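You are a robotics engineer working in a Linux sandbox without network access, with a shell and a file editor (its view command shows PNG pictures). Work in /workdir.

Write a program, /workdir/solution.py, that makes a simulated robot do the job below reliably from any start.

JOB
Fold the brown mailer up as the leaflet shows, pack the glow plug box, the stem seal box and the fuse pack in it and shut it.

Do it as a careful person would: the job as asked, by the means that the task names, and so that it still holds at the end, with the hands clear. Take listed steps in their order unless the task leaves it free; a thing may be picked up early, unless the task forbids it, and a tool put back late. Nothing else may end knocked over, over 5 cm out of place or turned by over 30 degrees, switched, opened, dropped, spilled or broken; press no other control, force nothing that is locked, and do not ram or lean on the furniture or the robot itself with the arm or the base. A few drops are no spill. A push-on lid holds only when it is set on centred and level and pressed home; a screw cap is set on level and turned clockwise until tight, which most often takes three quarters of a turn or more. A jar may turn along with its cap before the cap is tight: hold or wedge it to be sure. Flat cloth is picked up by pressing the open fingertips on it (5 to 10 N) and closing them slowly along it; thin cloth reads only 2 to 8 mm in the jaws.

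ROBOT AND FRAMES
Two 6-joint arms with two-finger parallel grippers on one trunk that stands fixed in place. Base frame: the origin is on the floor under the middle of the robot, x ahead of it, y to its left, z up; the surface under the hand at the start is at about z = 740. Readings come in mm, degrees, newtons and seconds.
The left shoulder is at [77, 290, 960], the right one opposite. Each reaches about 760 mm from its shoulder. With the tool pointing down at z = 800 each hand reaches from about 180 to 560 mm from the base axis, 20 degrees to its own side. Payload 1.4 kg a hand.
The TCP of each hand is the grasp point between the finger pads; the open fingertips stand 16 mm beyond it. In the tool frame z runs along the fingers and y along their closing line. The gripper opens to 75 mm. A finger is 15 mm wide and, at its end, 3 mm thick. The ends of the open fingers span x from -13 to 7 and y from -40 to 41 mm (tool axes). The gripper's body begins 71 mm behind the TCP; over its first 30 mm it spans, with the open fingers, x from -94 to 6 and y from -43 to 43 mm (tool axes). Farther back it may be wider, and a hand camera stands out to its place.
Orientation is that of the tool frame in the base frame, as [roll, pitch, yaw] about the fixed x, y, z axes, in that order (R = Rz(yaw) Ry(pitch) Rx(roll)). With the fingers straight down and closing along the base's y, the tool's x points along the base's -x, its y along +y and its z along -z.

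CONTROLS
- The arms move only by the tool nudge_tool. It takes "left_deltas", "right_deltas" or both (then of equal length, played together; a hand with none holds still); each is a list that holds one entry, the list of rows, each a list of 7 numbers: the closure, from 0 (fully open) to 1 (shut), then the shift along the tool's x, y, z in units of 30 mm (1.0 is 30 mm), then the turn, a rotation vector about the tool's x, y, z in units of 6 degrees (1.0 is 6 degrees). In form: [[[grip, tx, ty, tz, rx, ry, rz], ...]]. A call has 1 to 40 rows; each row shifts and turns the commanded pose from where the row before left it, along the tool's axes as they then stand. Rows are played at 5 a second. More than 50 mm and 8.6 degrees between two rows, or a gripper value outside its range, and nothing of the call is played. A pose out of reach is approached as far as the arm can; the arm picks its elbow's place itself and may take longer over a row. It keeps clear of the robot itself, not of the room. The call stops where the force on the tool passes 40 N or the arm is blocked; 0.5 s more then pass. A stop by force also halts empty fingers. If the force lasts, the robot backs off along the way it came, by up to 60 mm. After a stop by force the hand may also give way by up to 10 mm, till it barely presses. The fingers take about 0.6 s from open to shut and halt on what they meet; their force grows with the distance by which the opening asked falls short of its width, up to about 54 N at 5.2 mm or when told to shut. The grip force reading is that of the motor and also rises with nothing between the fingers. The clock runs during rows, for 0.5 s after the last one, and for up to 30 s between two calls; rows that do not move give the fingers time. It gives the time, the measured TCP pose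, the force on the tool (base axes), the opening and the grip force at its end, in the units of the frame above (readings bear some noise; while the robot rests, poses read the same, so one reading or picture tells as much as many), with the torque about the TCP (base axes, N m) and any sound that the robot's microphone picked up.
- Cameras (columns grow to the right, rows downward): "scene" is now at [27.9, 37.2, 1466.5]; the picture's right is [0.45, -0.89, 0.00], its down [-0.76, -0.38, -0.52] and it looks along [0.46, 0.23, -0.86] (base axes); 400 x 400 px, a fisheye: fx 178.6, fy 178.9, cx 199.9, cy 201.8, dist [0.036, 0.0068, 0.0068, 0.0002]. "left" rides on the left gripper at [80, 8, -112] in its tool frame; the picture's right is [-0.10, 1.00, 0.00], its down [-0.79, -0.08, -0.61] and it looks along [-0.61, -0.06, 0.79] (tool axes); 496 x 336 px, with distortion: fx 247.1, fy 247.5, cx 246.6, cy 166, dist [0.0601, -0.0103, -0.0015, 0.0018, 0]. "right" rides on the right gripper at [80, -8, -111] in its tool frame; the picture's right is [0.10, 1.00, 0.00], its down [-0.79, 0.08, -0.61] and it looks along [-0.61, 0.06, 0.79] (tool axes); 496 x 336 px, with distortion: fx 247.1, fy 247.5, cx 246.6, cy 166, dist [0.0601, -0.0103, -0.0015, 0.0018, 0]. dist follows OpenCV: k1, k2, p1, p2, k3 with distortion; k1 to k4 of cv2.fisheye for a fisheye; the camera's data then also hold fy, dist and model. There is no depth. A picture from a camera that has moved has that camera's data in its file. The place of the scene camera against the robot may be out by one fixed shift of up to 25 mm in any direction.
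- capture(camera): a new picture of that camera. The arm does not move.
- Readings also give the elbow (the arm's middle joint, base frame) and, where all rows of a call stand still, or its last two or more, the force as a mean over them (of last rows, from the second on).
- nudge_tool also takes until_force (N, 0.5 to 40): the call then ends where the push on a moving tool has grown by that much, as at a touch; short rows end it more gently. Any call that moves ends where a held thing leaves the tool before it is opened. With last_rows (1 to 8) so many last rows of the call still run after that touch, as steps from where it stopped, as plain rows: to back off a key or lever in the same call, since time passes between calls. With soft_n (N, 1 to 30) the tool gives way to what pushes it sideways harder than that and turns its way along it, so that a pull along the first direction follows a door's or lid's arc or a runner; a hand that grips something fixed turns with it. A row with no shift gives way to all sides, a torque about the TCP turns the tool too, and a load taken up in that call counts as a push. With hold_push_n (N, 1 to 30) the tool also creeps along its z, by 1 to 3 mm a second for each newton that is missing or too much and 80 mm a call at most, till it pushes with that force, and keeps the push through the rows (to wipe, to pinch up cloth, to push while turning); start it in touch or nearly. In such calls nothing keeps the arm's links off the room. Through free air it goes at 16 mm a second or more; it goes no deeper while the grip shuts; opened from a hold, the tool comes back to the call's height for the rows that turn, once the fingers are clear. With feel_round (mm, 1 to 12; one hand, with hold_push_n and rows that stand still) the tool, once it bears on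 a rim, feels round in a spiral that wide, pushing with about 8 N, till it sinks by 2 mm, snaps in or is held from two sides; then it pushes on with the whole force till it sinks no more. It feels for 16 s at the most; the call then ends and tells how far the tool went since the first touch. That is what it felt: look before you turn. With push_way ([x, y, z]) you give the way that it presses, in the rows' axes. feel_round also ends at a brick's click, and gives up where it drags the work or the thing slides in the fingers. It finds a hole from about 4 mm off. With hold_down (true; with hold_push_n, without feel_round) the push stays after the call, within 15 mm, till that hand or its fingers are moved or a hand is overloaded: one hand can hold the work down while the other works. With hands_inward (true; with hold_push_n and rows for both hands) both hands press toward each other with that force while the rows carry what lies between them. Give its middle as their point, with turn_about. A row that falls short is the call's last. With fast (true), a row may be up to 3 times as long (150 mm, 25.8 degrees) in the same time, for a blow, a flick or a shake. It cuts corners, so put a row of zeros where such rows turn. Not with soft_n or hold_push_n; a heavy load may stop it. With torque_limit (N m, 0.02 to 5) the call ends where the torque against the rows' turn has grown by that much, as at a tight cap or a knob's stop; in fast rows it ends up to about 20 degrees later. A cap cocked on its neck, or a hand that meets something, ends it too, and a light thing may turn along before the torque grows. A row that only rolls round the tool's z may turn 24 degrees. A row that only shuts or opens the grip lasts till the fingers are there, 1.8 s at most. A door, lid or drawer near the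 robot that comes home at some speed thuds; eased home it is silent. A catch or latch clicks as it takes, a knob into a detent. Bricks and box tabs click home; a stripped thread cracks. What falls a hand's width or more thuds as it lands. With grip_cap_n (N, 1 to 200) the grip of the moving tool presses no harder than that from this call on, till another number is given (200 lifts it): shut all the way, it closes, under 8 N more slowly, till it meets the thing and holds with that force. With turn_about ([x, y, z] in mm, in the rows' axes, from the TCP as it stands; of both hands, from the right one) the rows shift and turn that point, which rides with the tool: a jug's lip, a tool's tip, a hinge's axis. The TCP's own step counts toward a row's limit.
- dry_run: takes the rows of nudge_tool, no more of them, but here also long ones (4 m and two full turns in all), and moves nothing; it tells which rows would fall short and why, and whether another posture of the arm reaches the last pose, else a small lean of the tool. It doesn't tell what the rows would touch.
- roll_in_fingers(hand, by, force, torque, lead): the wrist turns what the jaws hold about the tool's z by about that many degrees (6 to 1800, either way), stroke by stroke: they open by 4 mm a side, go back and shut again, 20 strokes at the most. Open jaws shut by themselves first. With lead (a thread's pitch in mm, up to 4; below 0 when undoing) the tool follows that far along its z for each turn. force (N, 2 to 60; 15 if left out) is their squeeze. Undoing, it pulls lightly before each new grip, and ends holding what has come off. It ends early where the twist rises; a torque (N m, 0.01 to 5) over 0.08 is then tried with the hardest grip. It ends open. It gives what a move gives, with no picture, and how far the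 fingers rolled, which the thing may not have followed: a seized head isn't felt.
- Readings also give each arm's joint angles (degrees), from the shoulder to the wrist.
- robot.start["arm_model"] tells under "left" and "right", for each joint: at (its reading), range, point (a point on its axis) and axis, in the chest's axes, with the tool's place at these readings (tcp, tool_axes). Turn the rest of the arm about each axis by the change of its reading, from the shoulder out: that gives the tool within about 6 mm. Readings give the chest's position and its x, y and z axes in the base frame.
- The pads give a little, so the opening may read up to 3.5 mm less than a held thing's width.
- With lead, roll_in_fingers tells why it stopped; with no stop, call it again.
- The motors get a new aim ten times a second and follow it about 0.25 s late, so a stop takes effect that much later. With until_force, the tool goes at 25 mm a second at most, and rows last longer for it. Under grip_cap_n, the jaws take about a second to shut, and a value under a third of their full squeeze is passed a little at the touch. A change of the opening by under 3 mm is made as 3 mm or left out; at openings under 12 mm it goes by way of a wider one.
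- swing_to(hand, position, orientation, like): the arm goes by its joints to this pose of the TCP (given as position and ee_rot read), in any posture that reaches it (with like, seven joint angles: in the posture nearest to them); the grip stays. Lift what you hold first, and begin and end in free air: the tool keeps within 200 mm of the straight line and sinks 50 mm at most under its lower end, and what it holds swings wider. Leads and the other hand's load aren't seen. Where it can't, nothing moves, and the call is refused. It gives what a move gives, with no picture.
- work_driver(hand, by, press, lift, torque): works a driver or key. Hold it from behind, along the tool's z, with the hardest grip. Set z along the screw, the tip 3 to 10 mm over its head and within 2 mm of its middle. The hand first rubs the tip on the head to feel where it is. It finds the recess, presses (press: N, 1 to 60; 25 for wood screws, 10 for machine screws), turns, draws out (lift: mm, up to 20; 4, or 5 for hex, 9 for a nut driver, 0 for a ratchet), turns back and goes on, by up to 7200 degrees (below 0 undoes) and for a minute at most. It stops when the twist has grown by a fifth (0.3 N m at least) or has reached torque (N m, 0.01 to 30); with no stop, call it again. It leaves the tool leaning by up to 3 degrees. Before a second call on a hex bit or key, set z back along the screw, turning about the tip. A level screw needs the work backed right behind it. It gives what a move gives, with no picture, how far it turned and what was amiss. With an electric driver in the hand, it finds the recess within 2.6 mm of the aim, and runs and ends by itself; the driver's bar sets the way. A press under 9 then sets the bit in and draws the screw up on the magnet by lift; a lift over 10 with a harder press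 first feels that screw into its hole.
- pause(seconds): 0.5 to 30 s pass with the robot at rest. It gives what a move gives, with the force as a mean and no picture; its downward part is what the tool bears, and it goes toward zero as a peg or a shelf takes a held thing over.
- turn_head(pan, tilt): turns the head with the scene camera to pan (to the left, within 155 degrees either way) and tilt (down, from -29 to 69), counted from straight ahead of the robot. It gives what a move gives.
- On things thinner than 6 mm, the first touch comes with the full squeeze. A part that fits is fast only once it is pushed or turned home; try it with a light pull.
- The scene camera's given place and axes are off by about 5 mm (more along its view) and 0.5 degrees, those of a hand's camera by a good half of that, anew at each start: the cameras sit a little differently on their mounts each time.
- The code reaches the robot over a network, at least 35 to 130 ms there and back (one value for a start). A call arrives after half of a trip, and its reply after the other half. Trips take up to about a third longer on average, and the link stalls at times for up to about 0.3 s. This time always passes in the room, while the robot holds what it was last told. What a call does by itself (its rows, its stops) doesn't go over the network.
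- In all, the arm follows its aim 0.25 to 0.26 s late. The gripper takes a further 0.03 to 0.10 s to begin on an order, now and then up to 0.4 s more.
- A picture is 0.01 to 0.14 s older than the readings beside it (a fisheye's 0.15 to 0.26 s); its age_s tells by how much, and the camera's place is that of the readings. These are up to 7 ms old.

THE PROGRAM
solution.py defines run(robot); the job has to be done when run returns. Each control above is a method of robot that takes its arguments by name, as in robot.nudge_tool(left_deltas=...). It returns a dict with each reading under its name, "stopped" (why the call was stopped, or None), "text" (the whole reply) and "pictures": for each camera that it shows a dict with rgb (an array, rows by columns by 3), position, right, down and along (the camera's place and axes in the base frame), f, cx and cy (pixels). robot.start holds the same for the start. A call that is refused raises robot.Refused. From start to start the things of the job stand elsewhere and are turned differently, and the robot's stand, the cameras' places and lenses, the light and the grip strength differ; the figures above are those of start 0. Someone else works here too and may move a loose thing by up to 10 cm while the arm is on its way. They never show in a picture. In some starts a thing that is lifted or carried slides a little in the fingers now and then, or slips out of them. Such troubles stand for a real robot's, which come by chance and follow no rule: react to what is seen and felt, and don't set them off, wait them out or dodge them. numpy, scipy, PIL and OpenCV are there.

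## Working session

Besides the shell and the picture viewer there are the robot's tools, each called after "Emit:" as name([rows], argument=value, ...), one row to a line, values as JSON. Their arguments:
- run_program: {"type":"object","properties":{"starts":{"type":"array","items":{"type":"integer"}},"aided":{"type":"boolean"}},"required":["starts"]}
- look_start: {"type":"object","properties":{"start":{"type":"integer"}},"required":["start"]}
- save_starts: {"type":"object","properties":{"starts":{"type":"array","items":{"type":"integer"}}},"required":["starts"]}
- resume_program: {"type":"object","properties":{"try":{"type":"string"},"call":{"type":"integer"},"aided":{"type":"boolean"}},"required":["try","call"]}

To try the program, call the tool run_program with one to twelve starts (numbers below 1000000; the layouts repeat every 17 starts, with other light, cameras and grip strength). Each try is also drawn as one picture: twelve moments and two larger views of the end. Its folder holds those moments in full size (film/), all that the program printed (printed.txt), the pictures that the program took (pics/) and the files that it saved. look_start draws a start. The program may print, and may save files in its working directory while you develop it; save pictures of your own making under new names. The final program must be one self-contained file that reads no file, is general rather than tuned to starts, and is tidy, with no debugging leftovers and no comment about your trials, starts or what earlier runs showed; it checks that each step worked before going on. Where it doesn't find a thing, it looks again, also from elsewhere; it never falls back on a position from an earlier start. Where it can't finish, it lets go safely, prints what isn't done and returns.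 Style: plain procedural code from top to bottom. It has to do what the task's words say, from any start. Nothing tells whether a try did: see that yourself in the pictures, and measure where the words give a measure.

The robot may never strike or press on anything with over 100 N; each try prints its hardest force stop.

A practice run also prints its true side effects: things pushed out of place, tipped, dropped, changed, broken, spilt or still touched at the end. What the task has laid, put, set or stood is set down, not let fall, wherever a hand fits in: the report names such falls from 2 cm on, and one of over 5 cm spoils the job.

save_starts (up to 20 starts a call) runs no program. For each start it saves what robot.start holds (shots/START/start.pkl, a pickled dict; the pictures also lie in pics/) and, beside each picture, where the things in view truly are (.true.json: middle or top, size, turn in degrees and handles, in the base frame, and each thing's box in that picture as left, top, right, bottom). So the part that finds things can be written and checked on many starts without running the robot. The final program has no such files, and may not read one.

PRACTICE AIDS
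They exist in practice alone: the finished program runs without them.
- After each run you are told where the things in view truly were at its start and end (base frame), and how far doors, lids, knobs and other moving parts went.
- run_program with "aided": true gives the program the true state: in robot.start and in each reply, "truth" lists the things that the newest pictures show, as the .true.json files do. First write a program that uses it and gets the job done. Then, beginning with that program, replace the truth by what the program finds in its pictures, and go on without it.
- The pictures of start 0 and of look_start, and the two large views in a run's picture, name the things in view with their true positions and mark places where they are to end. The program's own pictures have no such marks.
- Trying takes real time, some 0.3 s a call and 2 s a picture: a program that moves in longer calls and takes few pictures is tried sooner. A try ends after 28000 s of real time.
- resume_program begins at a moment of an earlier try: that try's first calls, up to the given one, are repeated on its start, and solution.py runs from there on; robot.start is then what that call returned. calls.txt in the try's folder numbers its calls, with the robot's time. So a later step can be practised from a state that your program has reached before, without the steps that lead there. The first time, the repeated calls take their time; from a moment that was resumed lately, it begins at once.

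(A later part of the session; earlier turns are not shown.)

```bash
cd /workdir && cat src/70_lid.py && cat src/devhead.py && cat dev/build.py && cat dev/last.sh
```

```text
# ---------------------------------------------------------------- wings, tuck flap and lid

def lid_tool(side, lid):
    """Tool axes that shut across the lid and reach it from one side and from its free end."""
    axes = panel_frames({**now["folds"], "lid": lid})["lid"][0]
    return aim(axes @ (-side * cos(34), -sin(34), 0), axes @ -Y)


def lid_grip(side, lid, across, opening, clear=0.0):
    """A waypoint with the fingers astride the lid, so far from its middle line."""
    tool = lid_tool(side, lid)
    return pose(on_panel("lid", (side * across, 214, 2), {**now["folds"], "lid": lid}) - clear * tool[:, 2], tool, opening)


def wing_pusher(side, lid, angle, opening=60):
    """A waypoint with the front finger against the outside of a wing that stands at this angle."""
    folds = {**now["folds"], "lid": lid, ("wing", side): angle}
    point = on_panel(("wing", side), (side * 127, 214, -3), folds)
    tool = rot(-side * np.interp(angle, (0, 100), (9, 0)) * Z) @ lid_tool(side, lid)
    return finger(point, panel_frames(folds)["lid"][0] @ Z, tool, opening)


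def pinch_lid(side, lid):
    """Hold the upright lid, and with it the mailer, from over a wing that is still flat."""
    travel({side: lid_grip(side, lid, 170, 50, 60)})
    move({side: [lid_grip(side, lid, 110, 50, 30), lid_grip(side, lid, 76, 50)]}, step=15, rest=1)
    set_jaws(side, 0, 4)
    now["folds"]["lid"] = lid
    return opening_of(side) > 1


def sweep_wing(side, lid, last):
    """From behind a flat wing, sweep it forward and round."""
    start = wing_pusher(side, lid, -32)
    travel({side: beside(start, (side * 90, 0, 40))})
    move({side: start}, step=20)
    move({side: [wing_pusher(side, lid, angle) for angle in np.linspace(-10, last, 10)]}, step=6, rest=1)
    now["folds"]["wing", side] = last


def tuck_pusher(side, lid, tuck, depth=45, clear=0.0):
    """A waypoint with the shut fingers against the outside of the tuck flap."""
    point = on_panel("tuck", (side * 30, 254 + depth, -4 - clear), {**now["folds"], "lid": lid, "tuck": tuck})
    forward = np.interp(lid + tuck, (70, 160), (15, 48))
    return pose(point, aim((-side * 0.5, sin(forward), -cos(forward)), -side * X), 0)


def lid_presser(side, lid, clear=0.0):
    """A waypoint with the shut fingers on top of the lid, near its front edge."""
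    point = on_panel("lid", (side * 15, 232, -3 - clear), {**now["folds"], "lid": lid})
    return pose(point, aim((-side * 0.5, sin(15), -cos(15)), -side * X), 0)


def fold_wings(lead):
    """Fold both wings and bring the lid down till they are between the side walls. One hand keeps hold of it."""
    free, lid = -lead, 7
    now["folds"]["back"] = 90
    pinch_lid(free, lid)
    sweep_wing(lead, lid, 130)
    move({lead: [lid_grip(lead, lid, 63, opening) for opening in (52, 44, 36, 28, 20)]})
    set_jaws(lead, 0, 4)
    now["folds"]["wing", lead] = 178
    set_jaws(free, 50)
    move({free: [lid_grip(free, lid, 110, 50, 30), lid_grip(free, lid, 170, 50, 40)]}, step=15)
    sweep_wing(free, lid, 112)
    lids = np.linspace(lid, 48, 9)
    move({lead: [lid_grip(lead, angle, 63, 0) for angle in lids], free: [wing_pusher(free, angle, 112) for angle in lids]},
         step=6, turn=4, rest=1)
    now["folds"].update({"lid": 48, ("wing", free): 90})
    move({free: shifted(free, (free * 45, 0, 5))}, step=8)
    move({free: shifted(free, (free * 60, 0, 40))}, step=20)


def tuck_in(lead):
    """Bend the tuck flap down and lower the lid till the flap is inside the front wall."""
    free = -lead
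    above = tuck_pusher(free, 48, 0, clear=30)
    travel({free: beside(above, (free * 110, 0, 20))})
    move({free: above}, step=20)
    move({free: [tuck_pusher(free, 48, tuck) for tuck in range(0, 127, 14)]}, step=6, turn=5, rest=1)
    lags = {side: 1.3 * lag_of(side) * Y for side in HANDS}
    note(lags)  #dev
    stations = [(48, 126, 45), (52, 126, 41), (56, 126, 37), (60, 124, 33), (64, 120, 29), (68, 114, 25)]
    for station in stations:  #dev
        move({lead: beside(lid_grip(lead, station[0], 63, 0), lags[lead]), free: beside(tuck_pusher(free, *station), lags[free])}, step=4, rest=1)  #dev
    now["folds"].update(lid=68, tuck=104)
    move({free: tuck_pusher(free, 68, 104, 22, 15)}, step=5)


def press_lid(lead):
    """Take the lid over from the hand that leads it and press it home."""
    free = -lead
    move({free: [shifted(free, 55 * Z), lid_presser(free, 68, 20), lid_presser(free, 68, 1)]}, step=10, rest=1)
    mark("tucked")  #dev
    set_jaws(lead, 20)
    move({lead: [lid_grip(lead, 68, 100, 20), lid_grip(lead, 68, 125, 20, 20)]}, step=6, rest=1)
    now["folds"]["wing", lead] = 90
    withdraw(lead, (lead * 60, 0, 40))
    move({free: [lid_presser(free, lid) for lid in range(70, 91, 5)]}, step=4, rest=1)
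    bear_down(free, 12, 12)
    set_jaws(free, 0)
    move({free: shifted(free, 40 * Z)}, step=5, rest=2)
    now["folds"].update(lid=90, tuck=90)
    withdraw(free, (free * 80, 0, 30))
import pickle as _pk, glob as _gl, sys as _sys
np.set_printoptions(precision=1, suppress=True, linewidth=220)
DEV = {"log": None, "views": [], "marks": {}, "truth": {}}
SHORT = {"front wall": "F", "back wall": "B", "lid": "lid", "tuck flap": "tuck"}
for _s in ("left", "right"):
    for _k, _v in {"front ear": "fe", "back ear": "be", "outer wall": "o", "wall top": "t", "inner wall": "i", "lid wing": "w"}.items():
        SHORT[_s + " " + _k] = _s[0].upper() + _v
def note(*a):
    if DEV["log"] is None: DEV["log"] = open("log.txt", "w")
    print(*a, file=DEV["log"], flush=True)
def truth(name, r=None):
    return next((t for t in (r or now["reading"]).get("truth", []) if t["name"] == name), None)
def parts(r=None, changed=False):
    r = r or now["reading"]; m = truth("brown mailer", r); d = {}
    if m: d["box"] = f"({m['centre'][0]:.0f},{m['centre'][1]:.0f},{m['yaw']:.0f}" + (f" z{m['centre'][2]-741:.0f} t{m['tilt']}" if m["tilt"] or m["centre"][2] > 742 else "") + ")"
    d.update({SHORT[t['name'][13:]] + "=": f"{t['now']:.0f}".replace("-0", "0") for t in sorted(r.get("truth", []), key=lambda t: t["name"]) if "now" in t})
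    old = DEV.setdefault("old", {})
    out = " ".join(k + v for k, v in d.items() if (v != old.get(k, "0") if changed else v != "0"))
    old.update(d)
    return out
def report(paths, bad=False):
    r = now["reading"]; f = _sys._getframe(2)
    name = f.f_code.co_name
    extra = [l.replace("the held thing left the tool; the commanded pose is now the measured one", "LEFT")[:150] for l in r["text"].split("\n") if not l.startswith(("t:", "left_", "right_", "chest", "head", "left joints", "right joints"))]
    if name in DEV.get("quiet", ("travel", "withdraw", "bear_down")) and not extra: return
    if name in ("set_jaws", "travel"): name = f.f_back.f_code.co_name
    s = f"{r['t']:.0f} {name[:10]} "
    for side in paths:
        h = HANDS[side]
        s += f"{h[0]}{tip_of(side).round()} e{(tip_of(side) - to_box(now['goal'][side][0])).round()} F{-(r[h + '_contact_force'] @ box_frame()[1]).round()} o{r[h + '_opening']:.0f} "
    note(s, parts(changed=True), *extra)
def keep_view(view, reply):
    DEV["views"].append(dict(view, truth=reply.get("truth"), now={k: _pk.loads(_pk.dumps(v)) for k, v in now.items() if k not in ("robot", "reading")}))
    _pk.dump(DEV["views"][-1], open(f"view{len(DEV['views']) - 1:03d}.pkl", "wb"))
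def _key(r): return (r["t"], *r["left_position"], *r["right_position"])
def mark(name):
    wait(0.5)
    DEV["marks"][_key(now["reading"])] = _pk.dumps({k: v for k, v in now.items() if k not in ("robot", "reading")})
    _pk.dump(DEV["marks"], open("marks.pkl", "wb"))
    note("=== MARK", name, "t", now["reading"]["t"], parts())
def resumed(robot):
    k = np.array(_key(robot.start))
    M = [(np.abs(np.array(m) - k).sum(), -i, f, m, d) for i, f in enumerate(sorted(_gl.glob("/workdir/runs/*/marks.pkl"))) for m, d in _pk.load(open(f, "rb")).items()]
    best = min(M, key=lambda m: m[:2])
    note("resumed", best[2][14:], round(best[0], 1))
    now["clicks"] = 0
    now.update(_pk.loads(best[4]))
    now["robot"], now["reading"] = robot, robot.start
"""build.py [final] < extra code : concatenates src/ into solution.py"""
import sys,glob,re
final=len(sys.argv)>1 and sys.argv[1]=='final'
src=[open(f).read() for f in sorted(glob.glob('/workdir/src/[0-9]*.py'))]
if final: text=''.join(l for l in ''.join(src).splitlines(True) if not l.rstrip().endswith('#dev'))
else: text=''.join(src)+'\n'+open('/workdir/src/devhead.py').read()+sys.stdin.read()
compile(text,'solution.py','exec')
open('/workdir/solution.py','w').write(text)
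#!/bin/bash
# last.sh [n] : logs of the last run (all its starts)
n=$(ls -d /workdir/runs/*/ | sort -V | tail -1 | xargs basename | cut -d_ -f1)
for d in /workdir/runs/${1:-$n}_*/; do
echo "## $(basename $d)"
cat ${d}log.txt | sed -E -e 's/\.0\b//g; s/\. / /g; s/\.\]/]/g; s/  */ /g; s/\[ /[/g; s/ \]/]/g; s/-0\b/0/g; s/np.float64//g; s/the force on the tool changed by as much as was asked; the commanded pose now lies on the row.s line, as far along as the tool got/TOUCH/'
tail -5 ${d}printed.txt
done
```

```bash
cd /workdir && cat src/20_vision.py
```

```text
# ---------------------------------------------------------------- the mailer's shape

def mirrored(half):
    return half + [(-x, y) for x, y in half[::-1]]


def arc(x, y, radius, first, last):
    return [(x + radius * cos(a), y + radius * sin(a)) for a in np.linspace(first, last, 5)]


def blank_panels():
    """For each panel: its parent, its direction from the crease, the crease's place, its outline."""
    ear = [(99.8, 64), (152, 64), (157, 68), (157, 116), (133, 130), (99.8, 132)]
    wing = [(92, 137), (100, 138), (110, 141.5), (120, 147.5), (130, 155.5), (140, 166), (150, 179),
            (155.5, 188), (155.5, 225), (92, 248)]
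    inner = [(183, 58.6), (253, 56), (253, 44), (256, 42), (256, 22), (253, 20)]
    panels = {
        "bottom": (None, Y, 0, mirrored([(103, -61.5), (103, 61.5)])),
        "front": ("bottom", -Y, 61.5, mirrored(arc(0, -134.5, 11, 80, 0) + [(100, -134.5), (100, -61.5)])),
        "back": ("bottom", Y, 61.5, mirrored([(100, 61.5), (100, 134.5)])),
        "lid": ("back", Y, 134.5, mirrored([(92, 134.5), (92, 254)])),
        "tuck": ("lid", Y, 254, mirrored([(88, 254)] + arc(76, 308, 12, 0, 90))),
    }
    for side in HANDS:
        for name, parent, crease, outline in [
            ("front ear", "front", 99.8, [(x, -y) for x, y in ear]),
            ("back ear", "back", 99.8, ear),
            ("wing", "lid", 92, wing),
            ("outer", "bottom", 103, [(103, -63), (176.3, -63), (176.3, 63), (103, 63)]),
            ("top", ("outer", side), 176.3, [(176.3, -58.8), (183, -58.8), (183, 58.8), (176.3, 58.8)]),
            ("inner", ("top", side), 183, inner + [(x, -y) for x, y in inner[::-1]]),
        ]:
            panels[name, side] = parent, side * X, crease, [(side * x, y) for x, y in outline]
    return panels


def rim_points():
    """Points all round every panel: the panel's number, the point, and the direction along the rim."""
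    found = []
    for number, (_, _, _, outline) in enumerate(PANELS.values()):
        corners = np.array(outline, float)
        following = np.roll(corners, -1, 0)
        sense = np.sign(np.sum(corners[:, 0] * following[:, 1] - corners[:, 1] * following[:, 0]))
        for a, b in zip(corners, following):
            count = max(1, round(np.linalg.norm(b - a) / 3))
            found += [[number, *(a + (b - a) * (i + 0.5) / count), 0, *(sense * unit(b - a)), 0] for i in range(count)]
    found = np.array(found)
    return found[:, 0].astype(int), found[:, 1:4], found[:, 4:]


PANELS = blank_panels()
RIM_PANEL, RIM_POINT, RIM_ALONG = rim_points()


def panel_frames(folds, box=(0, 0, 0), height=0.0):
    """Turn and shift that take each panel from the flat blank to its folded place."""
    frames = {"bottom": (rot(box[2] * Z), vec(box[0], box[1], height))}
    for name, (parent, outward, crease, _) in PANELS.items():
        if parent:
            hinge = outward * crease + 1.5 * Z
            fold = rot(np.cross(outward, Z) * folds.get(name, 0))
            turned, shift = frames[parent]
            frames[name] = turned @ fold, shift + turned @ (hinge - fold @ hinge)
    return frames


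def on_panel(name, point, folds):
    """Where a point of the flat blank lies in the box frame when the mailer is folded so."""
    turned, shift = panel_frames(folds)[name]
    return turned @ vec(*point) + shift


def on_panels(frames, numbers, points):
    turns, shifts = (np.array([frames[name][i] for name in PANELS]) for i in (0, 1))
    return np.einsum("nij,nj->ni", turns[numbers], points) + shifts[numbers]


# ---------------------------------------------------------------- cameras

def project(picture, camera, points):
    seen = (points - camera[0]) @ camera[1]
    k = picture["dist"]
    if picture["model"] == "fisheye":
        radius = np.hypot(seen[..., 0], seen[..., 1]) + 1e-9
        angle = np.arctan2(radius, seen[..., 2])
        scale = angle * np.polyval([k[3], k[2], k[1], k[0], 1], angle ** 2) / radius
        x, y = seen[..., 0] * scale, seen[..., 1] * scale
    else:
        a, b = (np.clip(seen[..., i] / np.maximum(seen[..., 2], 1e-3), -1.6, 1.6) for i in (0, 1))
        square = a * a + b * b
        scale = np.polyval([k[4], k[1], k[0], 1], square)
        x = a * scale + 2 * k[2] * a * b + k[3] * (square + 2 * a * a)
        y = b * scale + k[2] * (square + 2 * b * b) + 2 * k[3] * a * b
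    return np.stack([picture["f"] * x + picture["cx"], picture["fy"] * y + picture["cy"]], -1)


def given_camera(picture):
    u, _, v = np.linalg.svd(np.column_stack([picture["right"], picture["down"], picture["along"]]))
    return vec(*picture["position"]), u @ v


def mounted_camera(view, calibration):
    """A hand camera's pose relative to the hand as it is read, with its mount corrected."""
    place, axes = view["camera"]
    mount = arm_errors(view["side"], calibration)[2]
    return place + view["tool"] @ mount[:3], rot(view["tool"] @ mount[3:]) @ axes


def true_camera(view, calibration):
    if not view["side"]:
        place, axes = view["camera"]
        return place + calibration[42:45], rot(calibration[45:48]) @ axes
    place, axes = mounted_camera(view, calibration)
    turned, shift = arm_shift(view["side"], view["angles"], calibration)
    return turned @ place + shift, turned @ axes


def take_view(side):
    """A picture from a hand's camera or, with side 0, from the head's."""
    name = HANDS.get(side, "scene")
    reply = now["robot"].capture(camera=name)
    picture = reply["pictures"][name]
    view = {"side": side, "picture": picture, "camera": given_camera(picture), "edges": card_edges(picture)}
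    if side:
        view["tcp"], view["tool"], view["angles"] = read_pose(side, now["reading"])
    keep_view(view, reply)  #dev
    return view


def colours(picture):
    """Warmth (red over blue), purpleness (red and blue over green) and brightness of each pixel."""
    red, green, blue = cv2.split(cv2.GaussianBlur(picture["rgb"].astype(np.float32), (0, 0), 0.6) + 2)
    light = red + green + blue
    return (red - blue) / light, (red + blue - 2 * green) / light, light


def sample(image, pixels):
    height, width = image.shape[:2]
    columns, rows = np.clip(np.round(pixels).astype(int), 0, [width - 1, height - 1]).T
    return image[rows, columns]


def card_edges(picture):
    """Pixels and outward normals along the border between brown card and the bare table."""
    nothing = np.zeros((0, 2)), np.zeros((0, 2))
    warm, purple, light = colours(picture)
    brown = (warm > 0.09) & (warm < 0.26) & (np.abs(purple + 0.02) < 0.06) & (light > 200)
    solid = cv2.erode(brown.astype(np.uint8), np.ones((5, 5)))
    if solid.sum() < 50:
        return nothing
    card = [np.median(channel[solid > 0]) for channel in (warm, purple, light)]
    grey = (cv2.dilate(solid, np.ones((25, 25))) > 0) & (warm < card[0] - 0.09) & (light > 0.5 * card[2])
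    if grey.sum() < 50:
        return nothing
    table = [np.median(channel[grey]) for channel in (warm, purple)]
    share = (warm - table[0]) / (card[0] - table[0])
    is_card = (np.abs(share - 1) < 0.4) & (np.abs(purple - card[1]) < 0.05) & (light > 0.3 * card[2])
    is_table = (np.abs(share) < 0.35) & (np.abs(purple - table[1]) < 0.04) & (np.abs(light / card[2] - 0.95) < 0.5)
    fine = cv2.resize(np.clip(share, 0, 1), None, fx=4, fy=4, interpolation=cv2.INTER_LINEAR) > 0.5
    lines = [(line[:, 0] + 0.5) / 4 - 0.5
             for line in cv2.findContours(fine.astype(np.uint8), cv2.RETR_LIST, cv2.CHAIN_APPROX_NONE)[0]
             if len(line) > 60]
    pixels = np.vstack([line[::6] for line in lines])
    along = np.vstack([(np.roll(line, -8, 0) - np.roll(line, 8, 0))[::6] for line in lines])
    normals = np.c_[-along[:, 1], along[:, 0]] / (np.linalg.norm(along, axis=1)[:, None] + 1e-9)
    good = (pixels > 3).all(1) & (pixels < vec(*light.shape[::-1]) - 4).all(1)
    good &= sample(is_card, pixels - 4 * normals)
    good &= sample(is_table, pixels + 2.5 * normals) & sample(is_table, pixels + 4 * normals)
    return pixels[good] + normals[good] / 8, normals[good]


def silhouette(picture, camera, frames):
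    """The rim points that stand out against the background: panel, flat point, pixel, normal."""
    height, width = picture["rgb"].shape[:2]
    under, over = (on_panels(frames, RIM_PANEL, RIM_POINT + level * Z) for level in (0, 3))
    low, high = project(picture, camera, under), project(picture, camera, over)
    covered = np.zeros((2 * height, 2 * width), np.uint8)
    for number in range(len(PANELS)):
        for face in (low, high):
            cv2.fillPoly(covered, [np.int32((face[RIM_PANEL == number] * 2 + 0.5) * 16)], 1, shift=4)
    along = project(picture, camera, on_panels(frames, RIM_PANEL, RIM_POINT + RIM_ALONG)) - low
    along *= (np.sign(np.sum((over - under) * (camera[0] - under), 1)) / (np.linalg.norm(along, axis=1) + 1e-9))[:, None]
    normals = np.c_[-along[:, 1], along[:, 0]]
    upper = np.sum((high - low) * normals, 1)[:, None] > 0
    points, pixels = RIM_POINT + 3 * Z * upper, np.where(upper, high, low)
    seen = (under - camera[0]) @ camera[1]
    good = (seen[:, 2] > 0.55 * np.linalg.norm(seen, axis=1)) & (pixels > -30).all(1)
    good &= (pixels < [width + 30, height + 30]).all(1)
    for gap in (1.5, 3):
        good &= sample(covered, (pixels + gap * normals) * 2 + 0.5) == 0
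    return RIM_PANEL[good], points[good], pixels[good], normals[good]


def fit_outline(views, state, guess, spread, reaches, also=None):
    """Fit unknowns so that the mailer's outline lies on the edges in the views.

    state(unknowns) gives the panels' frames and a camera pose for each view. Returns the unknowns,
    their covariance and the number of edge points that agree in the end.
    """
    values, prior, scale = guess, np.linalg.inv(spread), np.sqrt(np.diag(spread)) / 100
    for reach in reaches:
        frames, cameras = state(values)
        nudged = [state(values + step) for step in np.diag(scale)]
        weight, pull, agreeing = prior.copy(), prior @ (guess - values), 0
        for number, view in enumerate(views):
            picture, (edges, edge_normals) = view["picture"], view["edges"]
            panels, points, pixels, normals = silhouette(picture, cameras[number], frames)
            if len(pixels) < 5 or len(edges) < 5:
                continue
            far, nearest = cKDTree(np.c_[pixels, reach * normals]).query(np.c_[edges, reach * edge_normals])
            misses = np.sum((edges - pixels[nearest]) * normals[nearest], 1)
            trust = (far < 1.5 * reach + 3) * np.clip(1 - (misses / reach) ** 2, 0, 1) ** 2 / (4 + reach ** 2)
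            slopes = np.array([np.sum((project(picture, c[number], on_panels(f, panels, points)) - pixels) * normals, 1)
                               for f, c in nudged])[:, nearest] / scale[:, None]
            weight += (slopes * trust) @ slopes.T
            pull += slopes @ (trust * misses)
            agreeing += np.sum((trust > 0) & (np.abs(misses) < 1.5))
        if also:
            misses = also(values)
            slopes = np.array([misses - also(values + step) for step in np.diag(scale)]) / scale[:, None]
            weight += slopes @ slopes.T
            pull += slopes @ misses
        values = values + np.linalg.solve(weight, pull)
    return values, np.linalg.inv(weight), agreeing


def fingertip_pixels(views):
    """Where the two open fingertips end in a hand's pictures; None if they don't stand out."""
    light = np.median([view["picture"]["rgb"].sum(-1) for view in views], 0).astype(np.float32)
    found = []
    for column, row in np.int32(project(views[0]["picture"], views[0]["camera"], fingertip_points(views[0]))):
        patch = cv2.resize(light[row - 20:row + 25, column - 22:column + 22], None, fx=4, fy=4)
        dark, bright = np.percentile(patch[-40:], 10), np.median(patch[:20])
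        _, labels, stats, _ = cv2.connectedComponentsWithStats(np.uint8(patch < (dark + bright) / 2))
        if bright < 1.3 * dark or len(stats) < 2:
            return None
        rows, columns = np.nonzero(labels == 1 + np.argmax(stats[1:, cv2.CC_STAT_AREA]))
        found.append(vec(columns[rows < rows.min() + 6].mean() + 0.5, rows.min()) / 4 + [column - 22.5, row - 20.5])
    return np.array(found)


def fingertip_points(view):
    return view["tcp"] + np.array([[6.8, -39, 13], [6.8, 39, 13]]) @ view["tool"].T


def calibrate(views):
    """Refine the arms' and cameras' errors, and the blank's place, from views of the flat blank."""
    tips = []
    for side in HANDS:
        own = [view for view in views if view["side"] == side]
        pixels = fingertip_pixels(own)
        if pixels is not None:
            tips.append((own[0], pixels))

    def fingertip_misses(values):
        return np.ravel([pixels - project(view["picture"], mounted_camera(view, values), fingertip_points(view))
                         for view, pixels in tips]) / 0.4

    def state(values):
        return panel_frames({}, values[48:], TABLE), [true_camera(view, values) for view in views]

    spread = np.diag(vec(*np.zeros(48), 15, 15, 3) ** 2)
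    spread[:48, :48] = now["doubt"]
    values, spread, agreeing = fit_outline(views, state, np.r_[now["calibration"], now["box"]], spread,
                                           (45, 35, 25, 18, 12, 8, 5, 4, 3), fingertip_misses)
    now["calibration"], now["box"], now["doubt"] = values[:48], values[48:], spread[:48, :48]
    note("calibrated", agreeing, sum(len(v["edges"][0]) for v in views), len(tips), fingertip_misses(values), values[48:])  #dev
    return agreeing / max(1, sum(len(view["edges"][0]) for view in views))


ARM_DOUBT = [3] * 6 + [0.5] * 6 + [3] * 3 + [0.4] * 3 + [3] * 3
FIRST_DOUBT = np.diag(vec(*ARM_DOUBT, *ARM_DOUBT, 15, 15, 15, 0.7, 0.7, 0.7) ** 2)


def table_map(view, height=3.0, cell=4.0):
    """The head camera's colours laid out on the table: grid of places, and colours at each."""
    places = np.stack(np.meshgrid(np.arange(0, 950, cell), np.arange(-700, 700, cell), [TABLE + height],
                                  indexing="ij"), -1)[:, :, 0]
    pixels = project(view["picture"], true_camera(view, now["calibration"]), places).astype(np.float32)
    return places, [cv2.remap(channel, pixels[..., 0], pixels[..., 1], cv2.INTER_LINEAR)
                    for channel in colours(view["picture"])]


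def find_blank(view):
    """The flat blank's place and turn, from the largest brown patch on the table."""
    places, (warm, purple, light) = table_map(view)
    brown = (warm > 0.08) & (warm < 0.26) & (np.abs(purple + 0.02) < 0.06) & (light > 200)
    brown = cv2.morphologyEx(np.uint8(brown), cv2.MORPH_OPEN, np.ones((7, 7)))
    best = (0, None)
    for yaw in range(-180, 180, 3):
        shape = np.zeros((171, 171), np.float32)
        for _, _, _, outline in PANELS.values():
            cv2.fillPoly(shape, [np.int32(np.round(np.array(outline) @ rot(yaw * Z)[:2, :2].T / 4 + 85))[:, ::-1]], 1)
        overlap = cv2.filter2D(np.float32(brown), -1, shape, borderType=cv2.BORDER_CONSTANT) / shape.sum()
        if overlap.max() > best[0]:
            best = overlap.max(), vec(*places.reshape(-1, 3)[overlap.argmax(), :2], yaw)
    return best[1] if best[0] > 0.75 else None


def measure(views, doubts, slack=(15, 15, 5), reaches=(25, 18, 12, 8, 5, 4, 3)):
    """Update the mailer's place, and the folds named in doubts, from views. Tells how well they fit."""
    names = list(doubts)
    cameras = [true_camera(view, now["calibration"]) for view in views]

    def state(values):
        return panel_frames({**now["folds"], **dict(zip(names, values[3:]))}, values[:3], TABLE), cameras

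    guess = np.r_[now["box"], [now["folds"].get(name, 0) for name in names]]
    values, spread, agreeing = fit_outline(views, state, guess, np.diag(vec(*slack, *doubts.values()) ** 2), reaches)
    now["box"] = values[:3]
    now["folds"].update(zip(names, values[3:]))
    note("measured", now["box"], {(k if isinstance(k, str) else k[0] + "-+"[k[1] > 0]): round(v) for k, v in zip(names, values[3:])}, agreeing, "of", sum(len(view["edges"][0]) for view in views))  #dev
    return agreeing / max(1, sum(len(view["edges"][0]) for view in views))
```

```bash
cd /workdir && cat src/25_cartons.py src/30_steps.py src/35_carry.py src/40_walls.py
```

```text
# ---------------------------------------------------------------- finding the cartons

THICK = 17.0
# Length, width, and the direction of the colour in the plane of warmth and purpleness.
CARTONS = {"stem seal box": (85, 54, -104), "fuse pack": (76, 46, -35), "glow plug box": (115, 42, 45)}


def carton_corners(name, place, level=0.0):
    """The eight corners of a carton that lies flat at x, y and a turn, so high over the table."""
    length, width, _ = CARTONS[name]
    corners = np.array([(x * length / 2, y * width / 2, z) for z in (0, THICK) for x, y in
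                        [(-1, -1), (1, -1), (1, 1), (-1, 1)]])
    return corners @ rot(place[2] * Z).T + (place[0], place[1], TABLE + level)


def carton_colour(picture, name):
    """How much each pixel has a carton's colour, from 0 to 1; which pixels are grey; their brightness."""
    warm, purple, light = colours(picture)
    grey = (np.hypot(warm, purple) < 0.12) & (light > 120)
    warm, purple = warm - np.median(warm[grey]), purple - np.median(purple[grey])
    along = warm * cos(CARTONS[name][2]) + purple * sin(CARTONS[name][2])
    return np.clip(along / 0.12 - 0.8, 0, 1) * (along > 0.9 * np.hypot(warm, purple)) * (light > 40), grey, light


def fit_carton(view, name, guess, turns, level=0.0):
    """The place near a guess where a carton's outline covers most of its colour and least of the table.

    Returns the place, the share of the outline that this explains, and the share of the colour that it covers.
    """
    picture, camera = view["picture"], true_camera(view, now["calibration"])
    own, grey, light = carton_colour(picture, name)
    corners = project(picture, camera, carton_corners(name, guess, level))
    size = np.ptp(corners, axis=0).max()
    left, top = np.int32(np.maximum(corners.mean(0) - size, 0))
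    right, bottom = np.int32(np.maximum(corners.mean(0) + size, 0))
    window = np.s_[top:bottom + 1, left:right + 1]
    if own[window].sum() < 10 or not grey[window].any():
        return guess, 0.0, 0.0
    shade = light[window] / np.median(light[window][grey[window]])
    evidence = own[window] - (1 - own[window]) * np.interp(shade, (0.3, 0.5, 1.15, 1.4), (0, 1, 1, 0))
    zoom = 160 / size
    evidence, own = (cv2.resize(np.float32(image), None, fx=zoom, fy=zoom) for image in (evidence, own[window]))

    def covered(place):
        pixels = (project(picture, camera, carton_corners(name, place, level)) - (left, top) + 0.5) * zoom - 0.5
        outline = cv2.convexHull(np.int32(np.clip(pixels, -999, 999) * 16))
        return cv2.fillConvexPoly(np.zeros(own.shape, np.uint8), outline, 1, shift=4)

    def gain(place):
        return cv2.sumElems(evidence * covered(place))[0]

    best = max((guess + vec(0, 0, turn) for turn in turns), key=gain)
    for step in (8, 8, 4, 4, 2, 2, 1, 1, 0.5):
        best = max((best + step * (vec(*way) - 1) for way in np.ndindex(3, 3, 3)), key=gain)
    inside = covered(best)
    return best, gain(best) / max(1, inside.sum()), np.sum(own * inside) / own.sum()


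def find_carton(view, name, level=0.0):
    """A carton's place from the patches of its colour within reach on the table; None if none fits."""
    places, _ = table_map(view, level + 12)
    pixels = project(view["picture"], true_camera(view, now["calibration"]), places).astype(np.float32)
    own = cv2.remap(np.float32(carton_colour(view["picture"], name)[0]), pixels[..., 0], pixels[..., 1], cv2.INTER_LINEAR)
    patches = cv2.morphologyEx(np.uint8(own > 0.5), cv2.MORPH_CLOSE, np.ones((5, 5)))
    count, labels = cv2.connectedComponents(patches)
    best = (0.3, None)
    for label in range(1, count):
        spots = places[labels == label]
        if 0.35 < len(spots) * 16 / np.prod(CARTONS[name][:2]) < 2.5 and spots[:, 0].mean() > 160:
            place, explained, covered = fit_carton(view, name, spots.mean(0) * (1, 1, 0), range(0, 180, 12), level)
            note("  cand", name, place, round(explained, 2), round(covered, 2)) if DEV.get("cand") else 0  #dev
            if explained * covered > best[0]:
                best = explained * covered, place
    return best[1]


# ---------------------------------------------------------------- getting ready

WORKPLACE = vec(410, -15, -90)


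def in_room(tip, tool, opening):
    """A waypoint given in the robot's base frame."""
    return vec(*tip), tool, opening, np.zeros(3)


def parked(side):
    return in_room((230, 480 * side * -1, 960), aim(-Z, (1, -0.6 * side, 0)), 75)


def begin(robot):
    now.update(robot=robot, reading=robot.start, arm_model=robot.start["arm_model"],
               chest=vec(*robot.start["chest position"]), calibration=np.zeros(48), doubt=FIRST_DOUBT,
               box=WORKPLACE.copy(), folds={}, goal={}, command={}, clicks=0)
    for side in HANDS:
        take_stock(side)
    now["reading"] = robot.turn_head(pan=0, tilt=60)
    move({side: parked(side) for side in HANDS}, step=45, rest=2)
    view = take_view(0)
    now["box"] = find_blank(view)
    measure([view], {})


def survey():
    """Look at the flat blank with each hand in many postures and calibrate on it."""
    views = [take_view(0)]
    for side in HANDS:
        for tip, pointing, slant in [
            ((330, 220, 120), (0, 0, -1), (1, -0.8, 0)),
            ((480, 190, 80), (0, 0, -1), (0, -1, 0)),
            ((540, 150, 130), (0.4, -0.6, -0.6), (-0.3, -1, 0)),
            ((430, 170, 100), (0, -0.7, -0.7), (1, 0, 0)),
            ((330, 130, 100), (0.3, -0.7, -0.6), (1, 0.3, 0)),
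            ((300, 100, 70), (0, 0, -1), (1, 0, 0)),
            ((350, 20, 90), (0, -0.2, -1), (0.3, -1, 0)),
            ((430, 20, 70), (0.4, -0.1, -1), (1, 0, 0)),
        ]:
            flip = vec(1, -side, 1)
            move({side: in_room(flip * tip + TABLE * Z, aim(flip * pointing, flip * slant), 75)}, step=40, rest=2)
            views.append(take_view(side))
        move({side: parked(side)}, step=45)
    return calibrate(views)


def drag_stroke(target):
    """Press a fingertip of each hand on the blank and slide it to another place and turn."""
    first = now["box"].copy()
    half_turn = rot((target[2] - first[2]) / 2 * Z)
    across = (half_turn.T @ -Y) @ box_frame()[1]
    spots = {side: 3 * Z + side * (215 * X if now["folds"] else 120 * across) for side in HANDS}
    tools = {side: aim((0.1, 0.15 * side, -1), X) for side in HANDS}

    def pressed(side, box, height, push):
        return vec(box[0], box[1], TABLE + height) + rot(box[2] * Z) @ spots[side], tools[side], 0, vec(*push)

    move({side: [pressed(side, first, 60, (0, 0, 0)), pressed(side, first, 10, (0, 0, 0))] for side in HANDS}, step=40)
    move({side: pressed(side, first, 0, (0, 0, -10)) for side in HANDS}, step=4, rest=1)
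    stations = np.linspace(first, target, 6)
    paths = {side: [] for side in HANDS}
    for side in HANDS:
        for a, b in zip(stations, stations[1:]):
            way = unit(pressed(side, b, 0, Z)[0] - pressed(side, a, 0, Z)[0])
            paths[side].append(pressed(side, b, 0, 4.5 * way - 10 * Z))
    move(paths, step=10, rest=1)
    move({side: [pressed(side, target, 0, (0, 0, -3)), pressed(side, target, 60, (0, 0, 0)), parked(side)]
          for side in HANDS}, step=40, rest=2)
    now["box"] = target.copy()
    measure([take_view(0)], {}, (25, 25, 10))


def slide_blank(target):
    for _ in range(12):
        miss = target - now["box"]
        if np.hypot(*miss[:2]) < 10 and abs(miss[2]) < 3:
            return
        drag_stroke(now["box"] + miss * min(1, 30 / abs(miss[2]), 120 / np.hypot(*miss[:2])))


# ---------------------------------------------------------------- carrying cartons

GENTLE = 11.0


def at_carton(place, grip, height, opening, back=0.0):
    """A waypoint with the fingers astride a carton. A grip is a half turn or none, a tilt and a lean."""
    half_turn, tilt, lean = grip
    heading = rot((place[2] + half_turn) * Z)
    tool = heading @ rot(lean * X) @ rot(-tilt * Y) @ aim(-Z, X)
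    return in_room(vec(place[0], place[1], TABLE + height) + heading @ (4 * X) - back * tool[:, 2], tool, opening)


def grip_room(side, place, grip):
    return min(joint_room(side, at_carton(place, grip, height, 0)) for height in (5, 100))


def pick_up(side, name, place, grip):
    """Look at a carton from close by, take it by its long sides and lift it. Tells whether it is held."""
    width = CARTONS[name][1]
    travel({side: at_carton(place, grip, 110, 75, 40)})
    move({side: at_carton(place, grip, 15, 75, 70)}, step=20, rest=2)
    place, explained, covered = fit_carton(take_view(side), name, place, (-10, 0, 10))
    note("carton", name, place, round(explained, 2), round(covered, 2), (truth(name) or {}).get("centre"), (truth(name) or {}).get("yaw"))  #dev
    if explained < 0.15 or covered < 0.8:
        return False
    move({side: [at_carton(place, grip, 32, 75, 10), at_carton(place, grip, 8, 75)]}, step=12, rest=1)
    bear_down(side, 8, 14)
    level = tip_of(side)[2]
    move({side: at_carton(place, grip, level + 2.5, width + 10)}, rest=2)
    set_jaws(side, 0, 6, grip_cap_n=GENTLE)
    move({side: shifted(side, 25 * Z)}, step=10, rest=1)
    note("held", opening_of(side), now["reading"][HANDS[side] + "_gripper_force"], truth(name))  #dev
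    return abs(opening_of(side) - width) < 5


def set_down(side, name, place, grip, level=0.0, via=np.zeros(3)):
    """Carry the held carton to a place, by way of a point beside it, and set it down. Tells whether it was still held."""
    width = CARTONS[name][1]
    move({side: shifted(side, (110 - tip_of(side)[2]) * Z)}, step=20)
    travel({side: at_carton(place + via, grip, 110, 0)})
    move({side: at_carton(place, grip, 110, 0)}, step=20, rest=1)
    held = abs(opening_of(side) - width) < 5
    if held:
        move({side: at_carton(place, grip, level + 12, 0)}, step=12, rest=1)
        bear_down(side, 8, 18)
        note("set", tip_of(side), truth(name))  #dev
    set_jaws(side, width + 10, 4, grip_cap_n=200)
    move({side: [at_carton(place, grip, 110, width + 10), at_carton(place + via, grip, 130, width + 10)]}, step=20)
    return held


# ---------------------------------------------------------------- front and back wall

def finger(point, toward, tool, opening, push=(0, 0, 0)):
    """A waypoint that puts one finger's tip at a point: the finger that lies toward a direction."""
    across = tool[:, 1] * np.sign(tool[:, 1] @ toward)
    return pose(point - across * opening / 2, tool, opening, push)


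def leaning(side, lean, slant=Y):
    """Tool axes for fingers that point down and by so many degrees inward from their own side."""
    return aim((-side * sin(lean), 0, -cos(lean)), slant)


def backed_off(side, distance, opening=None):
    """The hand's last waypoint, drawn back along the fingers."""
    tip, tool, last_opening, _ = now["goal"][side]
    return tip - distance * tool[:, 2], tool, last_opening if opening is None else opening, np.zeros(3)


def peel_ear(side, y):
    """Lift a flat ear by friction on its edge, so that it stays ajar. The other hand holds the blank."""
    out, length, opening, tool = side * X, 57, 30, leaning(side, 10)
    edge, spot, holder = vec(side * 157, y, 0), vec(-side * 10, y, 0), leaning(-side, 20)
    move({side: finger(edge + 7 * out + 45 * Z, out, tool, opening), -side: pose(spot + 45 * Z, holder, 0)})
    move({side: finger(edge + 7 * out + 5 * Z, out, tool, opening), -side: pose(spot + 8 * Z, holder, 0)},
         step=15, rest=1)
    move({side: finger(edge + 7 * out - Z, out, tool, opening, -9 * Z),
          -side: pose(spot + 3 * Z, holder, 0, 3 * out - 17 * Z)}, step=3, rest=1)
    outer_finger = np.sign(tool[:, 1] @ out) * opening / 2 * Y
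    edge[2] = tip_of(side, outer_finger)[2]
    move({side: [finger(edge + 7 * out, out, tool, opening, -2 * Z),
                 finger(edge, out, tool, opening, -10 * out - 2 * Z)]}, step=2, rest=1)
    hinge = vec(tip_of(side, outer_finger)[0], y, edge[2]) - length * out
    sweep = [hinge + length * (out * cos(angle) + Z * sin(angle)) for angle in range(0, 49, 4)]
    move({side: [finger(point, out, tool, opening, -10 * out) for point in sweep]}, step=4, rest=2)
    move({side: [finger(sweep[-1] + 4 * out + 4 * Z, out, tool, opening),
                 finger(sweep[-1] + 35 * out + 10 * Z, out, tool, opening)]}, step=8)


def ear_grip(side, wall, wall_angle, ear_angle, skew, slant, radius=30):
    """Fingertip place and tool axes for pinching an ear, at these angles of the wall and the ear."""
    way = 1 if wall == "back" else -1
    axes, shift = panel_frames({wall: wall_angle, (wall + " ear", side): ear_angle})[wall + " ear", side]
    tool = aim(axes @ (-side * cos(skew), -way * sin(skew), 0), axes @ Y * way * slant)
    return axes @ (side * (99.8 + radius), way * 112, 1.5) + shift, tool


def pinch_lifted_ear(side, wall, skew, slant):
    """Slide one finger under an ear that stands ajar and pinch it."""
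    out, opening = side * X, 24
    tip, tool = ear_grip(side, wall, 0, 45, skew, slant)
    under = tool[:, 1] * np.sign(tool[:, 1] @ out)
    move({side: [finger(vec(side * 175, tip[1], 30), out, tool, opening),
                 finger(vec(side * 166, tip[1], 7), out, tool, opening)]}, step=15, turn=6)
    move({side: [finger(vec(side * 140, tip[1], 8), out, tool, opening), pose(tip - 7 * under, tool, opening),
                 pose(tip - 3 * under, tool, 12), pose(tip, tool, 0)]}, step=6, rest=4)
    note("pinch", opening_of(side))  #dev
    return opening_of(side) > 1


def swing_wall(side, wall, stations, skew, slant, radius=30):
    """Turn a wall by its pinched ear. Each station gives the wall's angle, the ear's and the mailer's place."""
    path = []
    for a, b in zip(stations, stations[1:]):
        for wall_angle, ear_angle, *place in np.linspace(a, b, 5)[1:]:
            now["box"] = vec(*place)
            path.append(pose(*ear_grip(side, wall, wall_angle, ear_angle, skew, slant, radius), 0))
    move({side: path}, step=12, turn=4, rest=2)
    now["folds"].update({wall: wall_angle - 6, (wall + " ear", side): ear_angle})


def withdraw(side, by):
    """Move a hand clear of the mailer, then to its parking place."""
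    move({side: shifted(side, by)}, step=20)
    travel({side: parked(side)})


def fold_back_wall():
    peel_ear(1, 97)
    pinch_lifted_ear(1, "back", 21, 1)
    withdraw(-1, (-30, 0, 70))
    first, middle, last = now["box"].copy(), vec(370, 0, -87), vec(400, 0, -86)
    swing_wall(1, "back", [(0, 45, *first), (40, 42, *(first + middle) / 2), (78, 38, *middle)], 21, 1)
    measure([take_view(0)], {"back": 10, ("back ear", 1): 10})
    tip, tool = ear_grip(-1, "back", now["folds"]["back"], 0, 52, -1, 24)
    travel({-1: pose(tip + vec(-90, 0, 40), tool, 40)})
    measure([take_view(0), take_view(-1)], {"back": 5, ("back ear", 1): 5}, (5, 5, 2), (12, 8, 5, 4, 3))
    tip, tool = ear_grip(-1, "back", now["folds"]["back"], 0, 52, -1, 24)
    move({-1: [pose(tip - 55 * X, tool, 40), pose(tip, tool, 40)]}, step=12, rest=1)
    move({-1: pose(tip, tool, 0)}, rest=4)
    note("pinch", opening_of(-1))  #dev
    move({1: backed_off(1, 0, 36)}, rest=3)
    move({1: backed_off(1, 60)}, step=20)
    travel({1: parked(1)})
    mark("handed")  #dev
    first = now["box"].copy()
    swing_wall(-1, "back", [(now["folds"]["back"], 0, *first), (105, 0, *(first + last) / 2), (136, 0, *last)], 52, -1, 24)
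    wait(15)
    swing_wall(-1, "back", [(136, 0, *last), (105, 0, *last), (82, 0, *last)], 52, -1, 24)
    let_go(-1)
    measure([take_view(0)], {"back": 10, ("back ear", 1): 15})


def let_go(side):
    move({side: backed_off(side, 0, 36)}, rest=3)
    move({side: shifted(side, (side * 60, 0, 10))}, step=20)
    withdraw(side, (side * 40, -30, 50))


def fold_front_wall():
    slide_blank(vec(470, 0, -79))
    peel_ear(1, -97)
    pinch_lifted_ear(1, "front", 43, -1)
    withdraw(-1, (-60, 0, 70))
    first, last = now["box"].copy(), vec(385, 0, -90)
    swing_wall(1, "front", [(0, 45, *first), (30, 36, *first), (65, 14, *(first + last) / 2), (100, 0, *last),
                            (131, -6, *last)], 43, -1)
    wait(15)
    swing_wall(1, "front", [(131, -6, *last), (105, 0, *last), (80, 3, *last)], 43, -1)
    let_go(1)
    measure([take_view(0)], {"front": 10, "back": 5})
```

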